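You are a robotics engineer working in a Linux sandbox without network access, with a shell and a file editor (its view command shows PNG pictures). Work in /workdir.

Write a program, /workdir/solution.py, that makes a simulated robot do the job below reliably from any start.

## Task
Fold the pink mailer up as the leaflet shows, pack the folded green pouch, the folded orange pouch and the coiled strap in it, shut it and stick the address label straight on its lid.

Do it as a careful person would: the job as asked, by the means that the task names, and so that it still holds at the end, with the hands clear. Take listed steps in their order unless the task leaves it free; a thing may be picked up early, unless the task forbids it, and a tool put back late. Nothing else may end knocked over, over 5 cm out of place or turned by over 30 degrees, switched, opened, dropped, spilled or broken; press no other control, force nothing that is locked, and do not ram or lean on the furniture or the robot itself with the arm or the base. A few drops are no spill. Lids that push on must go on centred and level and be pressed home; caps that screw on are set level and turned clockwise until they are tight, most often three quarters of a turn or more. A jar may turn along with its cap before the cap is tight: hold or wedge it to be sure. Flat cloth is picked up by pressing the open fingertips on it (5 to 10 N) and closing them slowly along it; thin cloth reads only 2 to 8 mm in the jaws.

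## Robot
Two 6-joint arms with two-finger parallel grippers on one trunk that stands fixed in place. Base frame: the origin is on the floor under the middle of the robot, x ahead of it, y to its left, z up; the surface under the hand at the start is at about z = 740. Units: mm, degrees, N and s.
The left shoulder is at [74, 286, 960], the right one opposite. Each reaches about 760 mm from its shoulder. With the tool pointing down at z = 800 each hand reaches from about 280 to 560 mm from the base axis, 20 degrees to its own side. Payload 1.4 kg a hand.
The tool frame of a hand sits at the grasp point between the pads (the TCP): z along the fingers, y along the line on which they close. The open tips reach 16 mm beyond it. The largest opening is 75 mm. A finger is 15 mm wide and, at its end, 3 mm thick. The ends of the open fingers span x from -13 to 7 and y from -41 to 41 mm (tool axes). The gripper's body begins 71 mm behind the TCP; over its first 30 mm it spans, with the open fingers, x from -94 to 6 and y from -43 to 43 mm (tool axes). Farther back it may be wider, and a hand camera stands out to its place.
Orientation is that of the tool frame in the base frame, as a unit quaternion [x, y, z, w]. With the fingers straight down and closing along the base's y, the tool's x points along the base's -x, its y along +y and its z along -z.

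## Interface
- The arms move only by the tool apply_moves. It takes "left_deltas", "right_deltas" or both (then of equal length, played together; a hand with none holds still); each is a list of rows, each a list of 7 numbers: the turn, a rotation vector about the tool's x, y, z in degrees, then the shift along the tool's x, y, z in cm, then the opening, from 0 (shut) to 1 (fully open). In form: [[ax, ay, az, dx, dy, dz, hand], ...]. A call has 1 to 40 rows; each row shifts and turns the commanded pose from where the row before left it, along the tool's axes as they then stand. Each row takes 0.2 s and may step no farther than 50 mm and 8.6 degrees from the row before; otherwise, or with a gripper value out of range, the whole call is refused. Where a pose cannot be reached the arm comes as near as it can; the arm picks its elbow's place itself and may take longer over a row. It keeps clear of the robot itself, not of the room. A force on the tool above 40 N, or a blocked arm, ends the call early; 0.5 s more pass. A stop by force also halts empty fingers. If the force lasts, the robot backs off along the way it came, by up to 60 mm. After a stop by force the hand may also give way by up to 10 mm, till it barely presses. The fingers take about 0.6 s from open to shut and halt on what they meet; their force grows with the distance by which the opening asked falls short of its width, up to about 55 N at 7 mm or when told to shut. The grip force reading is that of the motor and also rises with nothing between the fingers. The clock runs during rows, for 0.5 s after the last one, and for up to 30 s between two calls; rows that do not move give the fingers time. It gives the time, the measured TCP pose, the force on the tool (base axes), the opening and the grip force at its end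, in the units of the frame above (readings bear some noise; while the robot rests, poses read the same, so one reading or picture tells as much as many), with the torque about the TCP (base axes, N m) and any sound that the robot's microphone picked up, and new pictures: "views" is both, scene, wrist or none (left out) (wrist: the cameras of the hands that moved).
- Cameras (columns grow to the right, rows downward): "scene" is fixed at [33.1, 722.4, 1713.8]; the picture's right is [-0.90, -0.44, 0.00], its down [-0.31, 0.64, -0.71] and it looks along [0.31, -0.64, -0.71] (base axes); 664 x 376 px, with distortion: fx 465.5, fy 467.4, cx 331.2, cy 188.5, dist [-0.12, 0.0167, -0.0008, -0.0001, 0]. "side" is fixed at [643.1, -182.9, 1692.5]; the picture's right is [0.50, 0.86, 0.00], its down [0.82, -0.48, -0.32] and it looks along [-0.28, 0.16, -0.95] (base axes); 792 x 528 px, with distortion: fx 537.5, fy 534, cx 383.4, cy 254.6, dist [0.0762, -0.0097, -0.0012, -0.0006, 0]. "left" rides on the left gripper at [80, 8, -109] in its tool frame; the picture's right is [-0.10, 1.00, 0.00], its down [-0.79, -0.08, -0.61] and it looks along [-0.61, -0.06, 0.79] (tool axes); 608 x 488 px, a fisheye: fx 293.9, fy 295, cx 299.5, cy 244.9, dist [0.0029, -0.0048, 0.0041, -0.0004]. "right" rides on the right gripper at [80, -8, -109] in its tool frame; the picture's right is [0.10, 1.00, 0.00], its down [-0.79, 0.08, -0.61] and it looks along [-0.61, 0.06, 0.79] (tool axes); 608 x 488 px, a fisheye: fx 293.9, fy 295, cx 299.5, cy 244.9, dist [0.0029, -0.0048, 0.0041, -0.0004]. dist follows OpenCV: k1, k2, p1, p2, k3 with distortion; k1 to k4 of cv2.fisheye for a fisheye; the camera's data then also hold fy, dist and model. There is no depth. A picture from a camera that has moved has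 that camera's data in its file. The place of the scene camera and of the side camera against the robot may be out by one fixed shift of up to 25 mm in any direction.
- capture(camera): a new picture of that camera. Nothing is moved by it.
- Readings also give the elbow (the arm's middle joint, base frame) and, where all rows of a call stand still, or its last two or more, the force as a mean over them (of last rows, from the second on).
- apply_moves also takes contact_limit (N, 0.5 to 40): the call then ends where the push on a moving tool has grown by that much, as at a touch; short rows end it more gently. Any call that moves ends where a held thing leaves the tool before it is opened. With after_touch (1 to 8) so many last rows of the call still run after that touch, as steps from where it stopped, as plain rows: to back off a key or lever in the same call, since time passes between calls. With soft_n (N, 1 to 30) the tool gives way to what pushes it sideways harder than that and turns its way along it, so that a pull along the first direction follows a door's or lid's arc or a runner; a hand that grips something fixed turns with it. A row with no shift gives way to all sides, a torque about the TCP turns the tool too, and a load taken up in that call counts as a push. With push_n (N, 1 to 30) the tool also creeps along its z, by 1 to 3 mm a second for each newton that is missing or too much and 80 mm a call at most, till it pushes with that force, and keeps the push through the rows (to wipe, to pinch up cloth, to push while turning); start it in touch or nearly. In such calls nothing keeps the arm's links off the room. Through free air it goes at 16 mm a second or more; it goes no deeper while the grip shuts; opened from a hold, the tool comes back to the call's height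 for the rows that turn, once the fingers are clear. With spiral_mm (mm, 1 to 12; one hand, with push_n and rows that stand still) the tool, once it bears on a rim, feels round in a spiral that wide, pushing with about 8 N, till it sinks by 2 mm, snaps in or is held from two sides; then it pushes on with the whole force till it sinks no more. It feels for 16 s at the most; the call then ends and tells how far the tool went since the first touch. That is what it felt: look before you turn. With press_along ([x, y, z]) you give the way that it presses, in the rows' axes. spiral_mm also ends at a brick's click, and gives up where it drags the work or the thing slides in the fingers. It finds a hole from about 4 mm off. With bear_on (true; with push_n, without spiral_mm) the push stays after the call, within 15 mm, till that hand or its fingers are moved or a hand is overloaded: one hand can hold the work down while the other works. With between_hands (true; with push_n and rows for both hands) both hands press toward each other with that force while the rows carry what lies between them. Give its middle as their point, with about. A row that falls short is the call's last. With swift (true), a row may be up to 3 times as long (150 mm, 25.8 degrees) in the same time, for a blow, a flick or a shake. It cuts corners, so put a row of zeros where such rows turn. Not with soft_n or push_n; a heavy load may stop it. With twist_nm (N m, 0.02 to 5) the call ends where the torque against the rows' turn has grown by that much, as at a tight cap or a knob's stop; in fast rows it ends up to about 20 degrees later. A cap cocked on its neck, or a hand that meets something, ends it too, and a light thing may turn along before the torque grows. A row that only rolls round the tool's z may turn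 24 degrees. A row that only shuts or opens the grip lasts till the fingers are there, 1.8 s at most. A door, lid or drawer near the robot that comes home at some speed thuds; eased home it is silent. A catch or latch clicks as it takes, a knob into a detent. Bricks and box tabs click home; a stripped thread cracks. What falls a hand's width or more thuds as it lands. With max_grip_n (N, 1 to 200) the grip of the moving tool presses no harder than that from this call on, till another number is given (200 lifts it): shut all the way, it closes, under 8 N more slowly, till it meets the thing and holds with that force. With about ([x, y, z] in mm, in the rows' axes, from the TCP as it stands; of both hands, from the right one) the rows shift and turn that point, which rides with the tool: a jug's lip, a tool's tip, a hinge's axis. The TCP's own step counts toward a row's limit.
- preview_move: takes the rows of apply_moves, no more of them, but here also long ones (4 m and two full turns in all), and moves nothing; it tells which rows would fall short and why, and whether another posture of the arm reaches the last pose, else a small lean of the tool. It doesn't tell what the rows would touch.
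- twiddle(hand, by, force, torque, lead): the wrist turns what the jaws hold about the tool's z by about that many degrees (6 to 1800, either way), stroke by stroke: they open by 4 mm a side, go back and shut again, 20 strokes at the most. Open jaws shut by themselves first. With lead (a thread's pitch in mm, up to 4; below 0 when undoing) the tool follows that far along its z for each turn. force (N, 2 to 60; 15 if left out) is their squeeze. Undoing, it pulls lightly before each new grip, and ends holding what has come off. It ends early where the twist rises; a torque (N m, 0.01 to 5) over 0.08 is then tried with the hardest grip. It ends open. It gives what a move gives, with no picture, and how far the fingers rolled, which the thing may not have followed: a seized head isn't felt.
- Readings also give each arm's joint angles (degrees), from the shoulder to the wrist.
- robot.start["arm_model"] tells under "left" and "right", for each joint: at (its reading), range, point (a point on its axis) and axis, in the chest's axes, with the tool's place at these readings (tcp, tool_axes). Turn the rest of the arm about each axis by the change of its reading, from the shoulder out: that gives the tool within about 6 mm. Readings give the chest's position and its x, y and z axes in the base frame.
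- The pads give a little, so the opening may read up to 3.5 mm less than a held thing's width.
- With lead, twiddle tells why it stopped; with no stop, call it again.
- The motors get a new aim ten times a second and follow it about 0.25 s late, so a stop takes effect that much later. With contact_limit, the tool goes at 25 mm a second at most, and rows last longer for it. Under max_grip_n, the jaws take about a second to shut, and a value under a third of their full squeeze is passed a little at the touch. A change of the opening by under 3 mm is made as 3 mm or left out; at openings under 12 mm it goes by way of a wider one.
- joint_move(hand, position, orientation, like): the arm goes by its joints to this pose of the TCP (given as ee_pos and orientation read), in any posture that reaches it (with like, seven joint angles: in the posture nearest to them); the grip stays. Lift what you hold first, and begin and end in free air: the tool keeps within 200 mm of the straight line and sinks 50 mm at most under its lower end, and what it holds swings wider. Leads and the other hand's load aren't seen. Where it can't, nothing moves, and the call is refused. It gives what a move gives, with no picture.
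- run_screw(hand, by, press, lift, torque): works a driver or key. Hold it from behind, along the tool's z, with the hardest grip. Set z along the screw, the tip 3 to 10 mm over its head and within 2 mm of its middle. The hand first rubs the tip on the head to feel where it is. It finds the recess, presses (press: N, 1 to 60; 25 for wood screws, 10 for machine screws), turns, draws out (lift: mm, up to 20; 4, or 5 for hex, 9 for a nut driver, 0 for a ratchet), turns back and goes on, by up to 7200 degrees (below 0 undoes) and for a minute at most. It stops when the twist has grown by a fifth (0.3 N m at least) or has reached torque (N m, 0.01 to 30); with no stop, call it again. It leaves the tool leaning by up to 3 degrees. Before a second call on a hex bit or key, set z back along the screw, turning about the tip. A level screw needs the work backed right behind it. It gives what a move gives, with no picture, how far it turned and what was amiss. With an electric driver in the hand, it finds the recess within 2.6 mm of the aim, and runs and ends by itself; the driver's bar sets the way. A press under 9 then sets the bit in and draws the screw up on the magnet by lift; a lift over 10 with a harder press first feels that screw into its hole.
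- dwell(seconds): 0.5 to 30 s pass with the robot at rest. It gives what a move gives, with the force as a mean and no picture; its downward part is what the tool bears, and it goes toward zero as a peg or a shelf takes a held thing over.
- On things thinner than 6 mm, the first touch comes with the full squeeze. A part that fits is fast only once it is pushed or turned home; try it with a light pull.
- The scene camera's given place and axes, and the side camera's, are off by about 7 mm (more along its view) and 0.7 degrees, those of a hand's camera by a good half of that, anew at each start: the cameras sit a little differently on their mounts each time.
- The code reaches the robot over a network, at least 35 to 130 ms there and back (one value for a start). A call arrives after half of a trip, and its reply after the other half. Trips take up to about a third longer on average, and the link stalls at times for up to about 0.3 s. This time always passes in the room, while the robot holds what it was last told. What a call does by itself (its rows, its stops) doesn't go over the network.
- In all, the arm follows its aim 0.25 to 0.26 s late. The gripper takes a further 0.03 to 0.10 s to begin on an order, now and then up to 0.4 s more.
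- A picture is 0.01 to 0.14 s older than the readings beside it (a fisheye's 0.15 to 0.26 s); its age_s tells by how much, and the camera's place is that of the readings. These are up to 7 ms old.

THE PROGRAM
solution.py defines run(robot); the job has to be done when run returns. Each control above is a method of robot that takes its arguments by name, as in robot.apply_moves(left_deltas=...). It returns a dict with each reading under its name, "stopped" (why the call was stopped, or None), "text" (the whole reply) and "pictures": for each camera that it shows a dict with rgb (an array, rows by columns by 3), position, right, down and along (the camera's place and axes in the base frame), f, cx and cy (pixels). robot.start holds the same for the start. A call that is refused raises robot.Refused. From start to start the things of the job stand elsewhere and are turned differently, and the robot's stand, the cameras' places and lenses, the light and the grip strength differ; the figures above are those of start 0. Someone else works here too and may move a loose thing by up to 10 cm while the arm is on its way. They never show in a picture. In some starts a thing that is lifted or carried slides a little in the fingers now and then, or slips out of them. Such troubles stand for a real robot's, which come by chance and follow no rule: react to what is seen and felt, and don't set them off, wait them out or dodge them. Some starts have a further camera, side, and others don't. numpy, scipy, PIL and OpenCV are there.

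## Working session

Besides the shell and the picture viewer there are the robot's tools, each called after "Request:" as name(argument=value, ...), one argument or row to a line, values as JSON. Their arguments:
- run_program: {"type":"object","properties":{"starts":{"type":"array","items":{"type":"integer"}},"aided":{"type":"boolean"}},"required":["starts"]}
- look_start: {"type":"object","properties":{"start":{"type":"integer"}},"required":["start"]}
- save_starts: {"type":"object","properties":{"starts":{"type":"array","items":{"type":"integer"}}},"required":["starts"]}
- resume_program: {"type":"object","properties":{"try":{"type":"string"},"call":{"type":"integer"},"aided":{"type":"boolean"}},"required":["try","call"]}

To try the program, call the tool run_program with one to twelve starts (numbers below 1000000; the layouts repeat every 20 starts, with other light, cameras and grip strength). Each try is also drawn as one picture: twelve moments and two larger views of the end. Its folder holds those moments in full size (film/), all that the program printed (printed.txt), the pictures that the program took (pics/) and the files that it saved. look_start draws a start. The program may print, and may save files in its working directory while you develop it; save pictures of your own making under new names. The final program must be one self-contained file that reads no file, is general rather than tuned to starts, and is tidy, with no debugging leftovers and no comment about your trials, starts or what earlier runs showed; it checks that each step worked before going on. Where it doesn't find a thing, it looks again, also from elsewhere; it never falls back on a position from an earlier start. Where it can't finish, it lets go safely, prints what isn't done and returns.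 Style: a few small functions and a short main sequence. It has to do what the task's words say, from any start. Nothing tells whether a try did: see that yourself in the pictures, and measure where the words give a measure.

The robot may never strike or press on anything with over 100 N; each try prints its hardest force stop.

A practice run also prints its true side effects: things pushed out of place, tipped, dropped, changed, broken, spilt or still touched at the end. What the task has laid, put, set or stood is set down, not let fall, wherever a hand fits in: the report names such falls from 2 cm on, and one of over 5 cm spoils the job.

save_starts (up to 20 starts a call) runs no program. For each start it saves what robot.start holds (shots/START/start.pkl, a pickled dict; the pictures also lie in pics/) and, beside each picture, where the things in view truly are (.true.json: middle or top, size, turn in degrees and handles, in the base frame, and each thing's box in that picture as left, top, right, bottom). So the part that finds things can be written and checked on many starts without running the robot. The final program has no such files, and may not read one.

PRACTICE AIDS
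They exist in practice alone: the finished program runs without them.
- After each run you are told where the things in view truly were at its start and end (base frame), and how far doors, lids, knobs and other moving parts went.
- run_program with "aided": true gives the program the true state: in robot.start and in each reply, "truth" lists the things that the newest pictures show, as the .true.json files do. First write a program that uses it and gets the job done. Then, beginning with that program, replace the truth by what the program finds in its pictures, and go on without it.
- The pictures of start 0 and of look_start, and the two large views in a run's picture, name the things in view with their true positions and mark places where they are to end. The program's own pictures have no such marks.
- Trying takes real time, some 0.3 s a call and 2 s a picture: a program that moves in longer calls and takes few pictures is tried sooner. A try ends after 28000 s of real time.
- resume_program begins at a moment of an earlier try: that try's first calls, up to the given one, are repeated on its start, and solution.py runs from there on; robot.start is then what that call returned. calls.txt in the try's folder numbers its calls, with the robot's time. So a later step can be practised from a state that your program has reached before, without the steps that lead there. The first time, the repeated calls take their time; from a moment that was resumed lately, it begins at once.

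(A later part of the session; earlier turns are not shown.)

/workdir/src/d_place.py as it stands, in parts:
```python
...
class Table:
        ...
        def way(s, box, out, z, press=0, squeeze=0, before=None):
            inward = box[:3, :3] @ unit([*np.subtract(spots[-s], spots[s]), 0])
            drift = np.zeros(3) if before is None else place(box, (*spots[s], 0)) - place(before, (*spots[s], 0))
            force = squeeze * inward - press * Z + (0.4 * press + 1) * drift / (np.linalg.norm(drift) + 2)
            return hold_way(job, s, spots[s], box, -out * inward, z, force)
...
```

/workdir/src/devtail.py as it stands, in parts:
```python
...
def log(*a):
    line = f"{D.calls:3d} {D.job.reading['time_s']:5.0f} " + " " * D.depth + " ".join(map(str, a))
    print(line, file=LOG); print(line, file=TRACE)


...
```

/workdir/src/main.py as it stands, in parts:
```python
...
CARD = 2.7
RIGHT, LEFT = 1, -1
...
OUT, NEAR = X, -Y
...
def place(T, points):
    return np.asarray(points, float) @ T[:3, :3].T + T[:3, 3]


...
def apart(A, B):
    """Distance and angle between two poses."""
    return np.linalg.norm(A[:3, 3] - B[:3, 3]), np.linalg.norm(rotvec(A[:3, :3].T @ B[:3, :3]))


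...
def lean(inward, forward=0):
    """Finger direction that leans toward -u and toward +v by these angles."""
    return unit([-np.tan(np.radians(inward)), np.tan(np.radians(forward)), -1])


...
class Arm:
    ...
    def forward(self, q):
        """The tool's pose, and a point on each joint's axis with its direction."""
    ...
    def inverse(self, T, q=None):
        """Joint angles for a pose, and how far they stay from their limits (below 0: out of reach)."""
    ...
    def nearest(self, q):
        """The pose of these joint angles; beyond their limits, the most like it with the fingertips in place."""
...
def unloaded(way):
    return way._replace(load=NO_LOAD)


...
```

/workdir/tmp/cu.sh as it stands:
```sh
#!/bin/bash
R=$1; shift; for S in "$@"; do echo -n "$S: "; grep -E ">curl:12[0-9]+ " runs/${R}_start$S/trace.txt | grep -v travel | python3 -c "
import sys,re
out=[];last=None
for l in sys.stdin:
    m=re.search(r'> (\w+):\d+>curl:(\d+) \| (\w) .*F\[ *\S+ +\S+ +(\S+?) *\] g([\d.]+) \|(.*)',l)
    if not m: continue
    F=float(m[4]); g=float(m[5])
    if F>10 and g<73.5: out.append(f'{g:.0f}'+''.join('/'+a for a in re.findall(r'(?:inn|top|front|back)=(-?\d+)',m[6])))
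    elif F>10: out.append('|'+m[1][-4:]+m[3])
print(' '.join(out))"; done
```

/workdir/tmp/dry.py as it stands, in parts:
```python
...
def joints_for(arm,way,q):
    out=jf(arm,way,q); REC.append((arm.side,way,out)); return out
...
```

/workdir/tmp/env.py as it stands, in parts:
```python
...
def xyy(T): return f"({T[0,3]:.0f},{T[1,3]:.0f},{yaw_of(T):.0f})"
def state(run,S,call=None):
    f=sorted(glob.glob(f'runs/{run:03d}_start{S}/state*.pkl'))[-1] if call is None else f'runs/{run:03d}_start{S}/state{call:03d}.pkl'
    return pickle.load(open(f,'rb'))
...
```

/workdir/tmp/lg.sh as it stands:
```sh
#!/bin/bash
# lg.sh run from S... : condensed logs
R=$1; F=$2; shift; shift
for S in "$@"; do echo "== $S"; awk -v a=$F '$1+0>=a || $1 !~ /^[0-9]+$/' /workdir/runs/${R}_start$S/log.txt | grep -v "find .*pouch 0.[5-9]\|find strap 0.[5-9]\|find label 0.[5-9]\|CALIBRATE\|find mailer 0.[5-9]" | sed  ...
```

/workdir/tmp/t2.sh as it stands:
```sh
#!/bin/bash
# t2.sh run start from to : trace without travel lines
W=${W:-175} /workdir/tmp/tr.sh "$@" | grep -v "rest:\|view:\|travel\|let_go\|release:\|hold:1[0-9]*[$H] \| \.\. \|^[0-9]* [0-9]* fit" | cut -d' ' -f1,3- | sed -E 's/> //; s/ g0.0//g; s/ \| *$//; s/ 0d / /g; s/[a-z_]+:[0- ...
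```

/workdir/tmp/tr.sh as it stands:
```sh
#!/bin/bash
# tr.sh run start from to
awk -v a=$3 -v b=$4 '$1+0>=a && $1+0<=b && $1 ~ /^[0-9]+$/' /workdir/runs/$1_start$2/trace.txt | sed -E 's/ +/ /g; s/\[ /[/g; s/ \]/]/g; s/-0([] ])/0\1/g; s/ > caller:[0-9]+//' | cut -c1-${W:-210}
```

```bash
cd /workdir; sed -i 's/>curl:12\[0-9\]+ />curl:1[0-9]+ /' tmp/cu.sh; bash tmp/cu.sh 082 5 8 10 11 12 13 14 15 16 17 18 19; for S in 14 17 18; do a=$(grep -m1 LIFT_FRONT runs/082_start$S/log.txt | awk '{print $1}'); W=200 bash tmp/t2.sh 082 $S $a $((a+20)) | grep -v "hold:\|wait" | head -14; done
```

```text
5: |sider 62/3 61/31/9 |sidel 67/1 65/24/15 |backl 65/2 64/7 |rontr 66/3 51/0 |rontr 61/2 60/20 |rontr 64/10 57/19 |rontr 61/17 58/34
8: |sider 71/1/1 67/27/14 |sidel 68/1 65/25/14 |backl 65/2 65/7 |rontr 66/3 65/20 |rontr 62/15 61/33
10: |sider 64/1/1 62/24/14 |sidel 66/1 64/24/15 |backl 60/2 60/7 |rontr 68/2 66/20
11: |sider 56 |sider 69/1 56/37/0 |sidel 68/1 66/25/15 |backl 65/2 65/8 |rontr 66/4 54/0 |rontr 70/3 55/1 |rontr 63/4 51/0 |rontr 68/3 53/0 |rontr 70/4 51/0 |rontr 70/3 51/0 |rontr 71/3 56/0/77 |rontr 70/4 52/0 |rontr 71/3 57/0
12: |sider 71/1 68/26/15 |sidel 68/1 66/26/14 |backl 60/2 60/7 |rontr 68/2 67/19 |rontr 63/9 59/24
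13: |sider 72/1 53/0/3 |sider 66/4 63/35/7 |sidel 67/1/1 66/24/14 |backl 64/2 64/7 |rontr 69/2 51/0/73 |rontr 64/1 53/2 |rontr 58 |rontr 61/3 59/19
14: |sider 70/1 67/25/15 |sidel 68/1 63/25/13 |backl 61/2 61/8 |rontr 58 |rontr 66/1 65/20
15: |sider 68/1 61/29/9 |sidel 68/1 65/26/15 |backl 64/3 64/8 |rontr 67/2 51/0 |rontr 59 |rontr 57 |rontr 66/1 52/0 |rontr 63/1 51/3 |rontr 71/5 70/19
16: |sider 70/1 68/25/15 |sidel 67/1 53 |sidel 65 63/24/16 |backl 65/2 64/7 |rontr 69/2 57/0 |rontr 69/1 53/0 |rontr 64/1 63/20 |rontr 66/9 64/26
17: |sider 67/1 60/32/6 |sidel 66/1 64/25/15 |backl 63/3 63/8 |rontr 69/2 66/19 |rontr 66/8 65/25
18: |sider 70/1 68/24/16 |sidel 71/1 68/27/15 |backl 66/3 66/8 |rontr 69/2 54/1 |rontr 65/2 64/20
19: |sider 67/1/1 60/31/7 |sidel 69/1 60/30/8 |backl 65/2 65/8 |rontr 68/2 66/19 |sider 66 |sider 58/4/-4 |sider 59/4/-4
254 look (395,12,-90) err(-5,-15,1) back=75 Lfe=0 Lbe=-25
254 LIFT_FRONT
257 curl:1310 | r [55 -80 14] e[0 3 3] 1d F[0 0 1] g75.1
258 curl:1311 | r [54 -82 -1] e[-1 1 -1] 1d F[0 2 24] g74.5 | front=0
259 curl:1312 | r [55 -86 -1] e[0 -5 -4] 1d F[-1 -4 22] g57.5
260 curl:1318 | r [57 -83 11] e[2 -2 -5] 1d F[0 0 0] g58.1
261 curl:1310 | r [56 -82 10] e[1 1 -1] F[-1 1 -1] g75.1
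262 curl:1311 | r [55 -85 -3] e[0 -2 -3] 2d F[-1 4 22] g74.5
263 curl:1312 | r [56 -86 -3] e[1 -5 -5] F[-1 -5 21] g65.6 | front=1 box=(409, 7, -91, 0)
264 curl:1315 | r [56 -83 7] e[1 -5 -4] 1d F[0 -3 22] g64.8 | front=20
266 uncurl:1324 | r [54 -79 68] e[-1 -2 -3] F[2 -2 -2] g74.8 | front=5 box=(410, 7, -91, 0)
267 lift_front:1456 | r [80 -100 13] e[0 2 0] F[2 0 1] g45.1
271 lift_front:1458 | r [81 -91 12] e[2 1 1] F[1 -4 0] g45.4 | front=7 box=(411, 7, -90, 0)
272 lift_front:1459 | r [82 -67 50] e[5 -3 -6] 2d F[-1 -3 -2] g45.6 | front=48 box=(413, 6, -89, 0)
226 look (392,22,-92) err(-15,1,1) back=78 Lfe=0
226 LIFT_FRONT
229 curl:1310 | r [54 -81 14] e[-1 2 3] F[0 0 0] g74.6
230 curl:1311 | r [57 -87 -2] e[2 -3 -2] 1d F[-1 6 24] g74.2
231 curl:1312 | r [56 -83 -1] e[1 -3 -3] 1d F[0 -3 24] g69.4 | front=2 box=(389, 7, -93, 0)
232 curl:1315 | r [56 -82 9] e[1 -2 -3] 1d F[1 -2 22] g65.9 | front=19
234 uncurl:1324 | r [55 -82 69] e[0 -2 -2] 1d F[1 0 -1] g74.9 | front=5
235 lift_front:1456 | r [80 -102 12] e[1 0 0] F[2 -1 1] g44.8
239 lift_front:1458 | r [81 -90 11] e[1 2 0] 1d F[1 -4 0] g44.8 | front=9 box=(390, 7, -93, 0)
240 lift_front:1459 | r [68 -43 74] e[-8 21 18] 5d F[0 -1 0] g44.8 | back=74 front=6 box=(394, 5, -90, 0)
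241 lift_front:1460 | r [78 -13 75] e[-2 25 18] 6d F[0 -2 0] g24.6
242 lift_front:1461 | r [81 -71 109] e[1 -2 -3] F[0 0 0] g36.5
224 look (395,17,-91) err(12,11,-2) back=79 Lfe=0 Lbe=-25
224 LIFT_FRONT
227 curl:1310 | r [52 -80 13] e[-3 3 1] 1d F[0 0 0] g74.5
228 curl:1311 | r [53 -85 -2] e[-2 -2 -2] 1d F[0 4 23] g74.2
229 curl:1312 | r [55 -83 -1] e[0 -3 -4] 1d F[0 -5 22] g68.9 | front=2 box=(383, 29, -89, 0)
230 curl:1315 | r [54 -76 7] e[-1 4 -5] 1d F[1 0 22] g53.5 | front=1 box=(383, 30, -89, 0)
231 curl:1318 | r [57 -81 19] e[2 -1 -6] 1d F[-1 0 -1] g50.7 | box=(382, 30, -89, 0)
232 curl:1310 | r [53 -83 8] e[-2 1 -3] F[-2 2 -1] g74.8
233 curl:1311 | r [52 -84 -1] e[-3 -1 -1] 1d F[0 3 23] g74.2 | box=(383, 30, -89, 0)
234 curl:1312 | r [53 -86 -1] e[-2 -5 -3] F[-2 -4 24] g65.2 | front=2
235 curl:1315 | r [53 -83 8] e[-2 -6 -3] F[0 -1 23] g64.4 | front=20
237 uncurl:1324 | r [54 -80 70] e[-1 -2 -2] F[2 -2 -1] g75.0 | front=5 box=(383, 30, -88, 0)
238 lift_front:1456 | r [79 -101 12] e[0 1 -1] F[3 0 1] g45.1
242 lift_front:1458 | r [79 -93 11] e[0 -1 0] F[2 -5 -1] g45.4 | front=7
```

```bash
cd /workdir; for S in 5 8; do echo "== $S"; bash tmp/lg.sh 082 200 $S | grep -A8 "SHOVE" | cut -c1-220;  a=$(grep -m1 BEND_FRONT runs/082_start$S/log.txt | awk '{print $1}'); W=230 bash tmp/tr.sh 082 $S $a $((a+9)) | grep -v travel; done
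```

```text
== 5
232 349 SHOVE -> (385,-91,-88) err(14,-14,-3) back=81 Lfe=0 Lbe=-25
239 361 LIFT_FRONT -> (390,-93,-85) err(14,-15,-3) front=8
265 414 LIFT_FRONT -> (398,-93,-81) err(13,-15,-3) front=16 Lbe=-25[-20]
287 458 LIFT_FRONT -> (402,-99,-75) err(14,-23,-3) front=53 Rinn=19[12] Rbe=-21 Linn=11[7]
308 500 BEND_FRONT
314 513 .. bend_front:1480 ['stopped in row 10 (left hand): the arm was blocked (hand on something outside)']
314 513 TROUBLE stopped in row 10 (left hand): the arm was blocked (hand on something outside)
326 526 look (422,-96,-67) err(11,-22,-4) front=55[71] Rinn=18 Rbe=-18 Linn=9 Lbe=-16[-20]
326 526 BEND_FRONT -> (422,-97,-66) err(11,-22,-3) front=104[88] Rfe=-21[-15] Linn=12[7] Lfe=-25[-15] Lbe=-18
308 500 look (402,-99,-75) err(14,-23,-3) front=53 Rinn=19[12] Rbe=-21 Linn=11[7]
308 500 BEND_FRONT
310 503 > bend_front:1477>hold:1276 | l [-16 30 17] e[2 2 2] 0d F[-2 0 1] g0.0 | 
311 506 > bend_front:1477>hold:1277 | l [-23 27 0] e[-5 -1 -3] 1d F[-2 -1 22] g0.0 | 
313 509 > bend_front:1479 | r [77 -100 38] e[-1 -2 2] 0d F[1 -1 2] g0.0 | 
314 513 .. bend_front:1480 ['stopped in row 10 (left hand): the arm was blocked (hand on something outside); the commanded pose is now the measured one']
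314 513 > bend_front:1480 | r [75 -23 43] e[-3 -1 3] 0d F[0 0 2] g0.0 | l [-13 33 8] e[5 5 5] 2d F[-1 0 -1] g0.0 | front=130 Lfe=0 box=(422, -77, -72, 0)
314 513 TROUBLE stopped in row 10 (left hand): the arm was blocked (hand on something outside); the commanded pose is now the measured one
== 8
233 353 SHOVE -> (382,-115,-92) err(7,-5,-1) back=73 Rinn=10 Lfe=0
240 365 LIFT_FRONT -> (388,-116,-88) err(5,-6,-2) front=15 Rwing=0 Linn=11
261 408 LIFT_FRONT -> (397,-122,-82) err(7,-6,-2) front=46 back=75 Lbe=0[-10]
282 450 BEND_FRONT
288 462 .. bend_front:1480 ['stopped in row 10 (left hand): the arm was blocked (hand on something outside)']
288 462 TROUBLE stopped in row 10 (left hand): the arm was blocked (hand on something outside)
300 476 look (414,-125,-72) err(6,-9,-1) front=61[73] Rinn=15
300 476 BEND_FRONT
303 482 .. bend_front:1477>hold:1277 ['stopped in row 9 (left hand): the arm was blocked (hand on something outside)']
282 450 look (397,-122,-82) err(7,-6,-2) front=46 back=75 Lbe=0[-10]
282 450 BEND_FRONT
284 454 > bend_front:1477>hold:1276 | l [-16 29 19] e[2 1 4] 0d F[-1 0 1] g0.0 | 
285 456 > bend_front:1477>hold:1277 | l [-22 26 0] e[-4 -2 -2] 1d F[-1 -2 20] g0.0 | 
287 459 > bend_front:1479 | r [79 -103 30] e[1 -2 -1] 0d F[0 0 2] g0.0 | 
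288 462 .. bend_front:1480 ['stopped in row 10 (left hand): the arm was blocked (hand on something outside); the commanded pose is now the measured one']
288 462 > bend_front:1480 | r [78 -25 40] e[0 -3 0] 0d F[-1 -1 2] g0.0 | l [-13 32 9] e[5 4 6] 2d F[0 1 -1] g0.0 | Rfe=-1 front=133 Lfe=-1 box=(404, -113, -80, 0)
288 462 TROUBLE stopped in row 10 (left hand): the arm was blocked (hand on something outside); the commanded pose is now the measured one
```

```bash
cd /workdir; grep -h -B3 "blocked" runs/0[5-8]*/log.txt | grep blocked | grep -v TROUBLE | cut -c1-150 | sort | uniq | head -20; grep -l blocked runs/*/log.txt | tr '\n' ' '; cat > tmp/ff.py <<'E'
exec(open('/workdir/tmp/env.py').read())
def ff(job,s,way):
    arm=job.arms[s]; q0=arm.inverse(way.pose)[0]; a=arm.joints_for(unloaded(way),q0); b=arm.joints_for(way,q0)
    A,B=arm.forward(a)[0],arm.nearest(b)
    return f"q={a.round()} dq={(b-a).round(1)} d={np.round(apart(A,B))} dp={(B[:3,3]-A[:3,3]).round()}"
if __name__=='__main__':
  for S,c in ((5,308),(5,326),(8,282),(8,300),(14,279),(15,298),(16,309),(13,292)):
    job=state(82,S,c)[0]; print(S,c,xyy(job.box))
    for F in ((0,0,-19),(0,-2.3,-19),(0,-4,-19)):
        w=job.way(LEFT,(18,28,CARD),lean(31,17),OUT,force=F); print('   ',F,ff(job,LEFT,w))
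  print(job.arms[LEFT].limits, job.arms[RIGHT].limits)
E
python tmp/ff.py
```

```text
  !! stopped in row 10 (left hand): the arm was blocked (hand on something outside); the commanded pose is now the measured one
  !! stopped in row 11 (left hand): the arm was blocked (hand on something outside); the commanded pose is now the measured one
  .. 100 ['stopped in row 10 (left hand): the arm was blocked (hand on something outside); the commanded pose is now the measured one']
  .. 96 ['stopped in row 11 (left hand): the arm was blocked (hand on something outside); the commanded pose is now the measured one']
286   443  .. lift_front:1431>hold:1252 ['stopped in row 10 (left hand): the arm was blocked (hand on something outside); the commanded pose is now th
288   462  .. bend_front:1480 ['stopped in row 10 (left hand): the arm was blocked (hand on something outside); the commanded pose is now the measured
303   482  .. bend_front:1477>hold:1277 ['stopped in row 9 (left hand): the arm was blocked (hand on something outside); the commanded pose is now the
314   513  .. bend_front:1480 ['stopped in row 10 (left hand): the arm was blocked (hand on something outside); the commanded pose is now the measured
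315   496  .. bend_front:1477>hold:1277 ['stopped in row 9 (left hand): the arm was blocked (hand on something outside); the commanded pose is now the
316   525  .. bend_front:1436 ['stopped in row 10 (left hand): the arm was blocked (hand on something outside); the commanded pose is now the measured
333   520  .. lift_front:1431>hold:1252 ['stopped in row 10 (left hand): the arm was blocked (hand on something outside); the commanded pose is now th
334   549  .. bend_front:1436 ['stopped in row 10 (left hand): the arm was blocked (hand on something outside); the commanded pose is now the measured
352   574  .. bend_front:1436 ['stopped in row 10 (left hand): the arm was blocked (hand on something outside); the commanded pose is now the measured
393   666  .. rest:793>travel:739 ['stopped in row 6 (right hand): the arm was blocked; the commanded pose is now the measured one']
runs/054_start1/log.txt runs/056_start1/log.txt runs/072_start7/log.txt runs/073_start0/log.txt runs/082_start5/log.txt runs/082_start8/log.txt 5 308 (402,-99,-75)
    (0, 0, -19) q=[ 44.  49.  94.   7.  88. -31.] dq=[ 0.   7.   4.4 10.4 -1.6  1.1] d=[133.  22.] dp=[-80.  71. -79.]
    (0, -2.3, -19) q=[ 44.  49.  94.   7.  88. -31.] dq=[ 0.7  6.6  4.4 10.9 -3.1  1.5] d=[133.  22.] dp=[-87.  64. -77.]
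    (0, -4, -19) q=[ 44.  49.  94.   7.  88. -31.] dq=[ 1.2  6.4  4.4 11.2 -4.1  1.7] d=[133.  23.] dp=[-92.  59. -76.]
5 326 (422,-96,-67)
    (0, 0, -19) q=[ 44.  51.  90.   9.  92. -24.] dq=[ 0.   7.1  4.5 10.1 -2.3  1.1] d=[133.  22.] dp=[-81.  67. -81.]
    (0, -2.3, -19) q=[ 44.  51.  90.   9.  92. -24.] dq=[ 0.8  6.8  4.4 10.4 -4.   1.5] d=[133.  22.] dp=[-89.  59. -79.]
    (0, -4, -19) q=[ 44.  51.  90.   9.  92. -24.] dq=[ 1.3  6.6  4.4 10.6 -5.   1.8] d=[133.  22.] dp=[-93.  54. -78.]
8 282 (397,-122,-82)
    (0, 0, -19) q=[ 48.  51.  88.   8.  86. -35.] dq=[ 0.   6.9  4.4 10.2 -1.1  1.1] d=[133.  22.] dp=[-73.  74. -83.]
    (0, -2.3, -19) q=[ 48.  51.  88.   8.  86. -35.] dq=[ 0.7  6.5  4.4 10.7 -2.6  1.5] d=[133.  22.] dp=[-80.  68. -81.]
    (0, -4, -19) q=[ 48.  51.  88.   8.  86. -35.] dq=[ 1.1  6.3  4.4 11.1 -3.5  1.7] d=[133.  22.] dp=[-85.  64. -80.]
8 300 (414,-125,-72)
    (0, 0, -19) q=[ 48.  53.  84.  11.  92. -27.] dq=[ 0.   7.   4.4  9.9 -2.   1.1] d=[133.  21.] dp=[-73.  71. -85.]
    (0, -2.3, -19) q=[ 48.  53.  84.  11.  92. -27.] dq=[ 0.7  6.7  4.4 10.2 -3.5  1.5] d=[133.  22.] dp=[-81.  64. -84.]
    (0, -4, -19) q=[ 48.  53.  84.  11.  92. -27.] dq=[ 1.2  6.5  4.4 10.5 -4.6  1.8] d=[133.  22.] dp=[-86.  60. -82.]
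14 279 (402,9,-85)
    (0, 0, -19) q=[ 35.  37. 115.  -8.  75. -51.] dq=[ 0.   6.6  4.4 11.7  0.7  1.3] d=[134.  23.] dp=[-88.  64. -78.]
    (0, -2.3, -19) q=[ 35.  37. 115.  -8.  75. -51.] dq=[ 0.5  6.2  4.5 12.5 -0.7  1.7] d=[135.  24.] dp=[-94.  60. -76.]
    (0, -4, -19) q=[ 35.  37. 115.  -8.  75. -51.] dq=[ 0.8  5.8  4.5 12.8 -1.6  1.8] d=[133.  24.] dp=[-96.  56. -74.]
15 298 (401,14,-86)
    (0, 0, -19) q=[ 36.  37. 117.  -6.  77. -53.] dq=[ 0.   6.6  4.4 12.   0.9  1.4] d=[132.  23.] dp=[-89.  68. -70.]
    (0, -2.3, -19) q=[ 36.  37. 117.  -6.  77. -53.] dq=[ 0.5  6.1  4.5 12.7 -0.5  1.7] d=[133.  24.] dp=[-95.  63. -68.]
    (0, -4, -19) q=[ 36.  37. 117.  -6.  77. -53.] dq=[ 0.7  5.7  4.4 12.8 -1.4  1.8] d=[130.  23.] dp=[-96.  59. -65.]
16 309 (401,-11,-84)
    (0, 0, -19) q=[ 38.  39. 112.  -6.  78. -46.] dq=[ 0.   6.7  4.4 11.7  0.3  1.3] d=[134.  23.] dp=[-87.  69. -76.]
    (0, -2.3, -19) q=[ 38.  39. 112.  -6.  78. -46.] dq=[ 0.5  6.2  4.5 12.4 -1.2  1.6] d=[134.  24.] dp=[-93.  63. -74.]
    (0, -4, -19) q=[ 38.  39. 112.  -6.  78. -46.] dq=[ 0.9  5.9  4.5 12.8 -2.1  1.8] d=[134.  24.] dp=[-96.  60. -72.]
13 292 (390,9,-85)
    (0, 0, -19) q=[ 35.  36. 118.  -8.  74. -49.] dq=[ 0.   6.5  4.3 11.7  0.9  1.2] d=[130.  23.] dp=[-88.  64. -72.]
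    (0, -2.3, -19) q=[ 35.  36. 118.  -8.  74. -49.] dq=[ 0.5  6.2  4.5 12.8 -0.6  1.6] d=[135.  24.] dp=[-97.  61. -71.]
    (0, -4, -19) q=[ 35.  36. 118.  -8.  74. -49.] dq=[ 0.8  5.7  4.4 12.8 -1.5  1.8] d=[131.  24.] dp=[-97.  56. -68.]
[[-148.  173.]
 [ -88.  118.]
 [  28.  175.]
 [ -88.   88.]
 [   2.  178.]
 [-118.  118.]] [[-148.  173.]
 [ -88.  118.]
 [  28.  175.]
 [ -88.   88.]
 [   2.  178.]
 [-118.  118.]]
```

```bash
cd /workdir; cat > tmp/ff2.py <<'E'
exec(open('/workdir/tmp/ff.py').read().split("if __name__")[0])
import re
for S in (5,8,13,14):
    L=open(f'runs/082_start{S}/log.txt').read().split('\n')
    for l in L:
        w=l.split()
        if len(w)>2 and w[2] in ('LIFT_BACK','BEND_BACK','LIFT_FRONT','FOLD_EARS','CURL_SIDE'):
            try: job=state(82,S,int(w[0]))[0]
            except: continue
            s=LEFT
            if w[2]=='LIFT_BACK': a=(50, max(-35, max(245, job.table.edge + 35) - job.box[0, 3]),20,25,0,OUT)
            if w[2]=='BEND_BACK':
                near = np.clip(310 - place(job.box, (-152, -15, 0))[0], 0, 85); a=(152, near / 3 - 15,20,30,-near/4,NEAR)
            if w[2]=='LIFT_FRONT': a=(24,14,22,31,14,OUT)
            if w[2]=='FOLD_EARS': a=(38,-16,20,6,20,NEAR); s=-int(w[3])
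            if w[2]=='CURL_SIDE': a=(151,0,23,0,0,NEAR); s=int(w[3])
            print(S,w[0],w[2],ff(job,s,job.way(s,(a[0],a[1],CARD),lean(a[3],a[4]),a[5],force=(0,0,-a[2]))))
E
python tmp/ff2.py; grep -h "hold:127" runs/082_start5/trace.txt runs/082_start8/trace.txt | grep "1277" | cut -c1-120
```

```text
5 173 CURL_SIDE q=[ 12.  31. 120.  25.  90.   6.] dq=[ 0.   4.8  2.4 -5.6  0.5  0. ] d=[34.  2.] dp=[-12.  -4. -31.]
5 183 CURL_SIDE q=[ 36.  42. 101.  41.  88.  44.] dq=[ 0.   6.1  3.1 -4.5  3.8  0. ] d=[55.  6.] dp=[-16.  25. -47.]
5 193 LIFT_BACK q=[ 50.  38. 109.  15.  75. -29.] dq=[ 0.   6.4  4.   6.   2.3 -0.1] d=[96. 17.] dp=[-47.  67. -51.]
5 213 BEND_BACK q=[ 24.  33. 129.   6.  62.  41.] dq=[ 0.   4.8  2.7  2.8 11.1 -2.5] d=[73. 15.] dp=[-34.  46. -45.]
5 239 LIFT_FRONT q=[ 43.  45. 100.   7.  78. -41.] dq=[ 0.   7.   4.5 10.6  0.5  0.9] d=[132.  22.] dp=[-80.  75. -74.]
5 265 LIFT_FRONT q=[ 43.  46.  99.   7.  80. -39.] dq=[ 0.   7.   4.5 10.6  0.1  0.9] d=[132.  22.] dp=[-80.  75. -75.]
5 287 LIFT_FRONT q=[ 43.  46.  98.   7.  82. -35.] dq=[ 0.   7.   4.5 10.5 -0.2  0.9] d=[132.  22.] dp=[-80.  73. -76.]
5 344 FOLD_EARS q=[ 46.  55.  76.  41. 105.  73.] dq=[ 0.   7.6  4.4  4.  -1.4 -0.5] d=[106.  16.] dp=[-58.  54. -71.]
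5 364 FOLD_EARS q=[ 45.  55.  75.  45. 107.  84.] dq=[ 0.   7.5  4.3  3.2 -1.9 -0.4] d=[101.  15.] dp=[-56.  48. -69.]
5 380 FOLD_EARS q=[ 45.  55.  75.  46. 108.  88.] dq=[ 0.   7.4  4.2  2.8 -2.  -0.4] d=[99. 15.] dp=[-55.  46. -69.]
8 172 CURL_SIDE q=[  7.  26. 129.  25.  90.   9.] dq=[ 0.   4.1  2.1 -6.4  0.7  0. ] d=[25.  1.] dp=[ -4.  -3. -25.]
8 182 CURL_SIDE q=[ 41.  42. 100.  40.  89.  43.] dq=[ 0.   6.2  3.1 -4.5  4.   0. ] d=[57.  6.] dp=[-14.  27. -48.]
8 192 LIFT_BACK q=[ 56.  38. 109.  14.  76. -29.] dq=[ 0.   6.4  4.   6.2  2.2 -0.1] d=[98. 17.] dp=[-41.  72. -53.]
8 212 BEND_BACK q=[ 28.  36. 123.  11.  60.  38.] dq=[ 0.   4.9  2.5  1.  11.8 -2.5] d=[70. 14.] dp=[-22.  46. -48.]
8 240 LIFT_FRONT q=[ 47.  48.  94.   9.  78. -43.] dq=[ 0.   7.   4.5 10.3  0.6  1. ] d=[132.  22.] dp=[-72.  78. -79.]
8 261 LIFT_FRONT q=[ 47.  48.  94.   8.  80. -39.] dq=[ 0.   7.   4.5 10.3  0.1  1. ] d=[133.  22.] dp=[-72.  78. -80.]
13 173 CURL_SIDE q=[ 32.  26. 129.  24.  89.  34.] dq=[ 0.   4.2  2.3 -4.7  3.3 -0. ] d=[30.  4.] dp=[ -6. -15. -26.]
13 188 CURL_SIDE q=[ 28.  24. 132.  23.  87.  29.] dq=[ 0.   4.   2.1 -5.2  3.  -0. ] d=[28.  3.] dp=[ -5.  12. -24.]
13 198 LIFT_BACK q=[ 45.  20. 139.   1.  69. -41.] dq=[ 0.   4.5  3.2  5.4  3.3 -0.1] d=[72. 13.] dp=[-39.  52. -32.]
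13 219 BEND_BACK q=[  7.  37. 126.  29.  55.   4.] dq=[  0.    3.1   0.6 -10.4  10.7  -2.5] d=[54. 14.] dp=[ 22.  26. -42.]
13 246 LIFT_FRONT q=[ 34.  34. 120.  -5.  70. -52.] dq=[ 0.   6.9  4.6 11.9  2.3  1.1] d=[134.  24.] dp=[-91.  69. -70.]
13 271 LIFT_FRONT q=[ 34.  34. 121.  -5.  70. -53.] dq=[ 0.   6.9  4.6 11.9  2.3  1.1] d=[134.  24.] dp=[-91.  69. -70.]
13 310 FOLD_EARS q=[ 38.  35. 113.  12.  97.  45.] dq=[ 0.   6.1  3.9  5.6  0.2 -0.6] d=[93. 16.] dp=[-60.  49. -51.]
13 330 FOLD_EARS q=[ 39.  38. 108.  13.  95.  33.] dq=[ 0.   6.4  4.   6.   0.7 -0.6] d=[98. 16.] dp=[-61. -53. -55.]
14 188 CURL_SIDE q=[ 25.  34. 114.  30.  90.  29.] dq=[ 0.   5.3  2.7 -5.2  2.9 -0. ] d=[43.  4.] dp=[-13. -15. -37.]
14 199 CURL_SIDE q=[ 24.  35. 113.  29.  88.  22.] dq=[ 0.   5.3  2.7 -5.4  2.3 -0. ] d=[42.  3.] dp=[-13.  13. -37.]
14 209 LIFT_BACK q=[ 41.  26. 128.   5.  69. -48.] dq=[ 0.   5.1  3.4  4.7  3.2 -0.1] d=[77. 14.] dp=[-43.  50. -41.]
14 229 BEND_BACK q=[  8.  30. 132.   9.  58.  14.] dq=[ 0.   3.9  1.9 -2.4 10.9 -2.5] d=[51. 11.] dp=[-13.  31. -37.]
14 254 LIFT_FRONT q=[ 34.  35. 117.  -5.  71. -55.] dq=[ 0.   6.9  4.6 11.5  2.2  1.2] d=[135.  24.] dp=[-89.  68. -76.]
14 296 FOLD_EARS q=[ 38.  36. 110.  11.  97.  42.] dq=[ 0.   6.2  3.9  5.7  0.2 -0.5] d=[96. 16.] dp=[-61.  49. -57.]
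14 316 FOLD_EARS q=[ 37.  38. 106.  13.  95.  34.] dq=[ 0.   6.5  4.1  5.8  0.9 -0.6] d=[100.  17.] dp=[-62. -52. -59.]
205  288   > lift_back:1399>hold:1277 | l [-56 -34  2] e[-6 1 -1] 1d F[-1 0 23] g0.0 | front=1 lid=3 back=4 box=(340, -8
216  313   > bend_back:1412>hold:1277 | l [-155  -8  -1] e[-3 1 -3] 1d F[-1 -2 23] g0.0 | 
256  397   > lift_front:1457>hold:1277 | l [-29  9  1] e[-5 -5 -2] 1d F[-2 -2 24] g0.0 | 
277  440   > lift_front:1457>hold:1277 | l [-30 11  0] e[-6 -3 -3] 1d F[-1 -2 22] g0.0 | 
299  483   > lift_front:1457>hold:1277 | l [-30 11 -0] e[-6 -3 -3] 2d F[-2 -1 22] g0.0 | 
311  506   > bend_front:1477>hold:1277 | l [-23 27 -0] e[-5 -1 -3] 1d F[-2 -1 22] g0.0 | 
329  531   > bend_front:1477>hold:1277 | l [-23 27  1] e[-5 -1 -1] 1d F[-1 -1 20] g0.0 | 
349  569   > fold_ears:1533>hold:1277 | l [-43 -15  1] e[-5 1 -1] 1d F[-2 -2 23] g0.0 | 
369  613   > fold_ears:1533>hold:1277 | l [-42 -15  2] e[-4 1 -1] 1d F[-0 -1 23] g0.0 | 
385  644   > fold_ears:1533>hold:1277 | l [-41 -18  2] e[-3 -2 -1] 1d F[-2 1 22] g0.0 | 
204  296   > lift_back:1399>hold:1277 | l [-56 -37  1] e[-6 -2 -2] 1d F[ 1 -0 23] g0.0 | front=1 lid=3 back=4 box=(307, 
215  321   > bend_back:1412>hold:1277 | l [-155  -4  0] e[-3 0 -2] 1d F[-1 -1 22] g0.0 | 
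252  390   > lift_front:1457>hold:1277 | l [-31 11 -1] e[-7 -3 -3] 2d F[-1 -1 21] g0.0 | 
273  433   > lift_front:1457>hold:1277 | l [-29 12  0] e[-5 -2 -2] 1d F[-2 -1 21] g0.0 | 
285  456   > bend_front:1477>hold:1277 | l [-22 26  0] e[-4 -2 -2] 1d F[-1 -2 20] g0.0 | 
303   482  .. bend_front:1477>hold:1277 ['stopped in row 9 (left hand): the arm was blocked (hand on something outside);
303  482   > bend_front:1477>hold:1277 | l [-17 31  7] e[1 3 4] 1d F[-0 -1 0] g0.0 | front=72 box=(421, -117, -71, 0)
315   496  .. bend_front:1477>hold:1277 ['stopped in row 9 (left hand): the arm was blocked (hand on something outside);
315  496   > bend_front:1477>hold:1277 | l [-13 32  8] e[5 4 5] 2d F[ 1 0 -0] g0.0 | box=(422, -117, -71, 0)
```

```bash
cd /workdir; for S in 8 17 19 14; do echo "== $S"; a=$(grep -m1 BEND_BACK runs/082_start$S/log.txt | awk '{print $1}'); W=200 bash tmp/t2.sh 082 $S $((a+5)) $((a+21)) | grep -v "hold:\|wait" | sed -E 's/\| l [^|]*//' | head -14; bash tmp/lg.sh 082 $a $S | sed -n 2,5p | cut -c1-140; done
```

```text
== 8
217 bend_back:1414 | r [51 236 81] e[3 0 -3] F[2 6 -2] | lid=1
218 bend_back:1415 | r [49 45 185] e[1 1 -2] F[2 4 -1] | Ltop=1 Lout=2 Lbe=-2 Lfe=2 lid=7 box=(314, -104, -83, 2)
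219 bend_back:1421 | r [13 -18 76] e[3 -5 -1] 1d F[0 1 2] | Lout=0 Lbe=-1 back=135 Lfe=1 box=(314, -104, -83, 0)
220 bend_back:1422 | r [11 1 46] e[1 -21 11] 5d F[3 -1 11] | lid=12 back=141 Lbe=-7
221 press_over:1361 | r [11 -5 39] e[1 -26 5] 6d F[0 5 13] | lid=13 back=147 Lbe=-23
221 TROUBLE the finger slid off the back wall
233 look (308,-110,-84) err(4,-6,-1) back=86 Rinn=11 Rbe=0[-10] Rwing=0 Lbe=0[-10]
233 SHOVE
212 314 look (307,-108,-84) err(3,-7,-1) back=35 Rinn=10
212 314 BEND_BACK
221 336 TROUBLE the finger slid off the back wall
233 353 look (308,-110,-84) err(4,-6,-1) back=86 Rinn=11 Rbe=0[-10] Rwing=0 Lbe=0[-10]
== 17
203 bend_back:1414 | r [53 238 76] e[5 0 -5] 1d F[0 3 -1] | lid=1
204 bend_back:1415 | r [49 50 181] e[1 2 -7] 1d F[0 3 -1] | Ltop=1 Lbe=-1 lid=8
205 bend_back:1421 | r [12 -39 95] e[2 -8 -2] 1d F[1 3 3] | back=134
206 bend_back:1422 | r [8 1 47] e[-2 -22 11] 6d F[1 -2 10] | lid=12 back=141 Lbe=-8
207 press_over:1361 | r [9 -7 35] e[-1 -28 1] 7d F[-1 4 11] | lid=26 back=147 Lbe=-23
207 TROUBLE the finger slid off the back wall
219 look (338,22,-85) err(-13,3,1) back=91 Lbe=0[-10]
219 SHOVE
198 295 look (337,24,-84) err(-14,2,2) back=34
198 295 BEND_BACK
207 318 TROUBLE the finger slid off the back wall
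219 335 look (338,22,-85) err(-13,3,1) back=91 Lbe=0[-10]
== 19
217 bend_back:1414 | r [49 236 77] e[1 -1 -5] 1d F[1 3 0] | Lout=1 lid=1 box=(345, 12, -84, 1)
218 bend_back:1415 | r [49 47 183] e[1 1 -4] 1d F[0 1 -1] | Ltop=2 Lbe=-1 lid=7
219 bend_back:1421 | r [12 -38 97] e[2 -6 1] 1d F[0 1 2] | lid=8 Lout=0 back=133 box=(345, 12, -84, 0)
220 bend_back:1422 | r [9 3 48] e[-1 -20 12] 5d F[2 -1 9] | lid=12 back=140 Lbe=-7
221 press_over:1361 | r [10 -5 34] e[0 -26 0] 6d F[-2 3 10] | lid=28 back=147 Lbe=-22
221 TROUBLE the finger slid off the back wall
233 look (338,12,-85) err(-1,-7,-1) back=92 Lbe=0[-9]
233 SHOVE
212 300 look (335,15,-84) err(-4,-9,-0) back=35
212 300 BEND_BACK
221 322 TROUBLE the finger slid off the back wall
233 338 look (338,12,-85) err(-1,-7,-1) back=92 Lbe=0[-9]
== 14
234 bend_back:1414 | r [51 241 76] e[2 2 -2] F[0 1 -1] | Lout=1 lid=1 box=(348, 8, -86, 1)
235 bend_back:1415 | r [49 53 186] e[1 2 -2] 1d F[1 3 0] | Ltop=1 Lout=2 Lbe=-2 Lfe=2 lid=8 box=(348, 8, -86, 2)
236 bend_back:1421 | r [12 -35 96] e[2 -3 -1] 1d F[0 1 2] | Lout=0 Lbe=-1 Lfe=1 back=133 box=(348, 8, -86, 0)
237 bend_back:1422 | r [9 18 40] e[-1 -5 5] 1d F[1 1 6] | back=139 lid=2 Lbe=-5 Rbe=-4
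238 press_over:1361 | r [10 12 34] e[0 -9 0] 2d F[1 4 13] | back=145 Lbe=-17 Rbe=-17
239 press_over:1361 | r [10 10 30] e[0 -9 -1] 2d F[-1 5 12] | back=148 Lbe=-27 Rbe=-27
240 press_over:1367 | r [10 12 31] e[0 -6 1] 2d F[1 2 11] | back=149 Lbe=-29 Rbe=-29
242 bend_back:1424 | r [189 107 68] e[-1 2 -1] F[1 4 -1] | Lbe=-14 Rbe=-14
247 look (332,13,-85) err(-6,-15,1) back=89 Rinn=12[8] Rbe=-12 Lbe=-25[-14]
247 SHOVE
248 shove:1437 | r [78 31 18] e[0 1 2] F[0 0 2] | back=87
249 shove:1438 | r [99 113 19] e[-2 2 3] F[1 -3 1] | back=74 box=(410, 7, -91, 0)
250 shove:1440 | r [79 11 87] e[1 1 -3] 1d F[-1 2 -2] | lid=1
229 337 look (331,13,-85) err(-7,-16,1) back=33
229 337 BEND_BACK -> (332,13,-85) err(-6,-15,1) back=89 Rinn=12[8] Rbe=-12 Lbe=-25[-14]
247 378 SHOVE -> (395,12,-90) err(-5,-15,1) back=75 Lfe=0 Lbe=-25
254 389 LIFT_FRONT -> (402,9,-85) err(-5,-14,1) front=49 Rinn=10
```

```bash
cd /workdir; bash tmp/lg.sh 082 470 10 | cut -c1-200;  a=$(grep -m1 SHUT_LID runs/082_start10/log.txt | awk '{print $1}'); W=200 bash tmp/t2.sh 082 10 $a $((a+36)); a=$(grep -m1 SHUT_LID runs/082_start14/log.txt | awk '{print $1}'); W=200 bash tmp/t2.sh 082 14 $a $((a+17))
```

```text
== 10
475 812 look (408,-30,-85) err(4,-10,-0) Rinn=90[97] Lwing=95
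475 812 FOLD_WING 1 -> (413,-28,-85) err(5,-12,-1) lid=-2 Rwing=34[89] Lwing=94
489 841 FOLD_WING 1 -> (414,-27,-84) err(4,-11,-1) Rwing=93[98]
503 870 CREASE_TUCK -> (418,-29,-84) err(8,-12,-1) lid=-6 tuck=61[57] Lwing=96
520 902 BEND_TUCK -> (422,-29,-84) err(9,-12,-1) lid=-3 tuck=72[67]
535 928 SHUT_LID -> (429,-28,-83) err(7,-13,-1) lid=54 tuck=49 Rwing=93[97]
551 955 SHUT_LID -> (444,-26,-81) err(7,-13,-1) tuck=57
565 976 SHUT_LID -> (456,-25,-79) err(7,-14,-1) tuck=56[53]
579 998 SHUT_LID -> (469,-21,-77) err(5,-13,-1) tuck=64[53]
600 1026 END cpu 19 (469,-21,-77) err(5,-13,-1) lid=55 Rinn=90[97]

535 look (422,-29,-84) err(9,-12,-1) lid=-3 tuck=72[67]
535 SHUT_LID
537 shut_lid:1795 | r [15 70 199] e[5 -1 0] 1d F[2 -3 -2] g29.9
538 shut_lid:1796 | r [15 26 168] e[5 4 0] 1d F[1 -3 3] g29.9 | tuck=86 lid=18 back=91
539 shut_lid:1798 | r [12 -27 123] e[2 1 0] F[1 1 3] g33.3 | tuck=79 lid=48
540 shut_lid:1803 | r [14 -26 119] e[4 3 6] 1d F[0 1 2] g60.3 | tuck=75 lid=44
541 shut_lid:1804 | r [15 -26 94] e[5 -5 -5] 2d F[-2 3 1] g40.0 | tuck=92 lid=63 Lwing=93 box=(445, -18, -81, 0)
542 shut_lid:1805 | r [15 -32 78] e[5 -2 -4] 1d F[0 0 2] g39.4 | tuck=86 lid=73 box=(446, -17, -81, 0)
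543 shut_lid:1806 | r [17 -37 69] e[7 -2 -4] 1d F[0 -1 0] g38.6 | tuck=69 lid=79
544 shut_lid:1807 | r [15 -44 78] e[5 2 -3] 1d F[1 -1 2] g49.9 | tuck=66 box=(442, -18, -82, 0)
545 shut_lid:1808 | r [14 -45 71] e[4 4 4] 1d F[0 3 8] g49.6 | tuck=55 lid=85 Rwing=97
546 shut_lid:1809 | r [16 -45 67] e[6 3 0] 1d F[0 -2 14] g49.6 | tuck=47 front=91 lid=87
547 wait:763 | r [16 -45 67] e[6 3 0] 1d F[0 0 14] g49.6 | tuck=44
548 shut_lid:1811 | r [16 -48 134] e[6 0 -5] F[-1 2 0] g49.6 | tuck=53 lid=53 box=(441, -19, -82, 0)
551 look (429,-28,-83) err(7,-13,-1) lid=54 tuck=49 Rwing=93[97]
551 SHUT_LID
553 shut_lid:1802 | r [13 -32 118] e[3 2 0] F[0 2 1] g65.8
554 shut_lid:1803 | r [12 -30 118] e[2 1 -2] 1d F[-1 0 1] g69.0
555 shut_lid:1804 | r [18 -29 89] e[8 -8 -11] 3d F[0 1 1] g41.5 | tuck=67 lid=70 box=(456, -17, -79, 0)
556 shut_lid:1805 | r [18 -34 75] e[8 -4 -7] 2d F[-1 0 1] g38.3 | tuck=68 lid=77 box=(457, -17, -79, 0)
557 shut_lid:1806 | r [19 -39 67] e[9 -4 -7] 1d F[1 -2 3] g38.6 | tuck=66 lid=82
558 shut_lid:1807 | r [16 -48 75] e[6 -2 -7] 1d F[0 -4 1] g49.6 | lid=83 Rwing=96
559 shut_lid:1808 | r [16 -47 71] e[6 1 4] 1d F[0 1 8] g49.6 | tuck=53 lid=86
560 shut_lid:1809 | r [16 -49 68] e[6 -1 1] 1d F[-1 0 14] g49.6 | tuck=45 lid=87
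561 wait:763 | r [16 -49 67] e[6 -1 1] 1d F[0 -1 13] g49.6 | tuck=42
562 shut_lid:1811 | r [15 -49 134] e[5 -1 -5] 1d F[1 -2 -2] g49.6 | tuck=53 lid=54 box=(456, -17, -80, 0)
565 look (444,-26,-81) err(7,-13,-1) tuck=57
565 SHUT_LID
567 shut_lid:1802 | r [15 -32 119] e[5 2 4] 1d F[0 3 0] g65.0
568 shut_lid:1803 | r [13 -31 115] e[3 0 -3] 1d F[0 0 0] g65.0
569 shut_lid:1804 | r [17 -31 88] e[7 -10 -11] 3d F[-1 3 0] g41.5 | tuck=68 lid=71 box=(470, -14, -77, 0)
570 shut_lid:1805 | r [17 -35 73] e[7 -5 -9] 2d F[1 -1 2] g38.3 | tuck=67 lid=78 box=(471, -14, -77, 0)
571 shut_lid:1806 | r [18 -39 66] e[8 -4 -8] 1d F[1 -1 2] g38.6 | tuck=66 lid=82
538 look (412,8,-85) err(-2,-16,0) lid=-4 tuck=75
538 SHUT_LID
540 shut_lid:1795 | r [11 72 199] e[1 -1 1] F[3 -4 -1] g29.7
541 shut_lid:1796 | r [12 26 168] e[2 5 0] 1d F[0 0 4] g29.7 | tuck=96 lid=16 back=91
542 shut_lid:1798 | r [11 -27 121] e[1 1 -1] F[-2 2 4] g32.7 | tuck=86 lid=49
543 shut_lid:1803 | r [11 -25 117] e[1 3 4] 1d F[3 -5 3] g58.6 | tuck=82 lid=44
544 shut_lid:1804 | r [12 -27 93] e[2 -6 -7] 2d F[-2 1 2] g39.7 | tuck=107 lid=61 box=(432, 7, -85, 0)
545 shut_lid:1805 | r [12 -29 80] e[2 1 -2] 1d F[-3 2 1] g30.5 | tuck=119 lid=71 box=(433, 7, -85, 0)
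546 shut_lid:1806 | r [12 -33 71] e[2 2 -2] 1d F[-1 0 1] g37.5 | tuck=102 lid=76
547 shut_lid:1807 | r [14 -45 76] e[4 1 -5] 1d F[2 -3 1] g50.5 | tuck=99 lid=79 box=(428, 5, -85, 0)
548 shut_lid:1808 | r [13 -46 63] e[3 2 -4] 1d F[0 -1 3] g50.2 | lid=91 front=89 tuck=88 box=(428, 5, -86, 0)
549 shut_lid:1809 | r [14 -47 61] e[4 1 -6] 1d F[0 -2 14] g50.2
550 wait:763 | r [14 -48 61] e[4 0 -6] 1d F[-1 -2 12] g50.2
551 shut_lid:1811 | r [13 -49 134] e[3 -1 -6] 1d F[2 -4 -1] g50.2
555 look (411,6,-85) err(-2,-17,1) lid=86 tuck=89
555 STICK_LABEL
```

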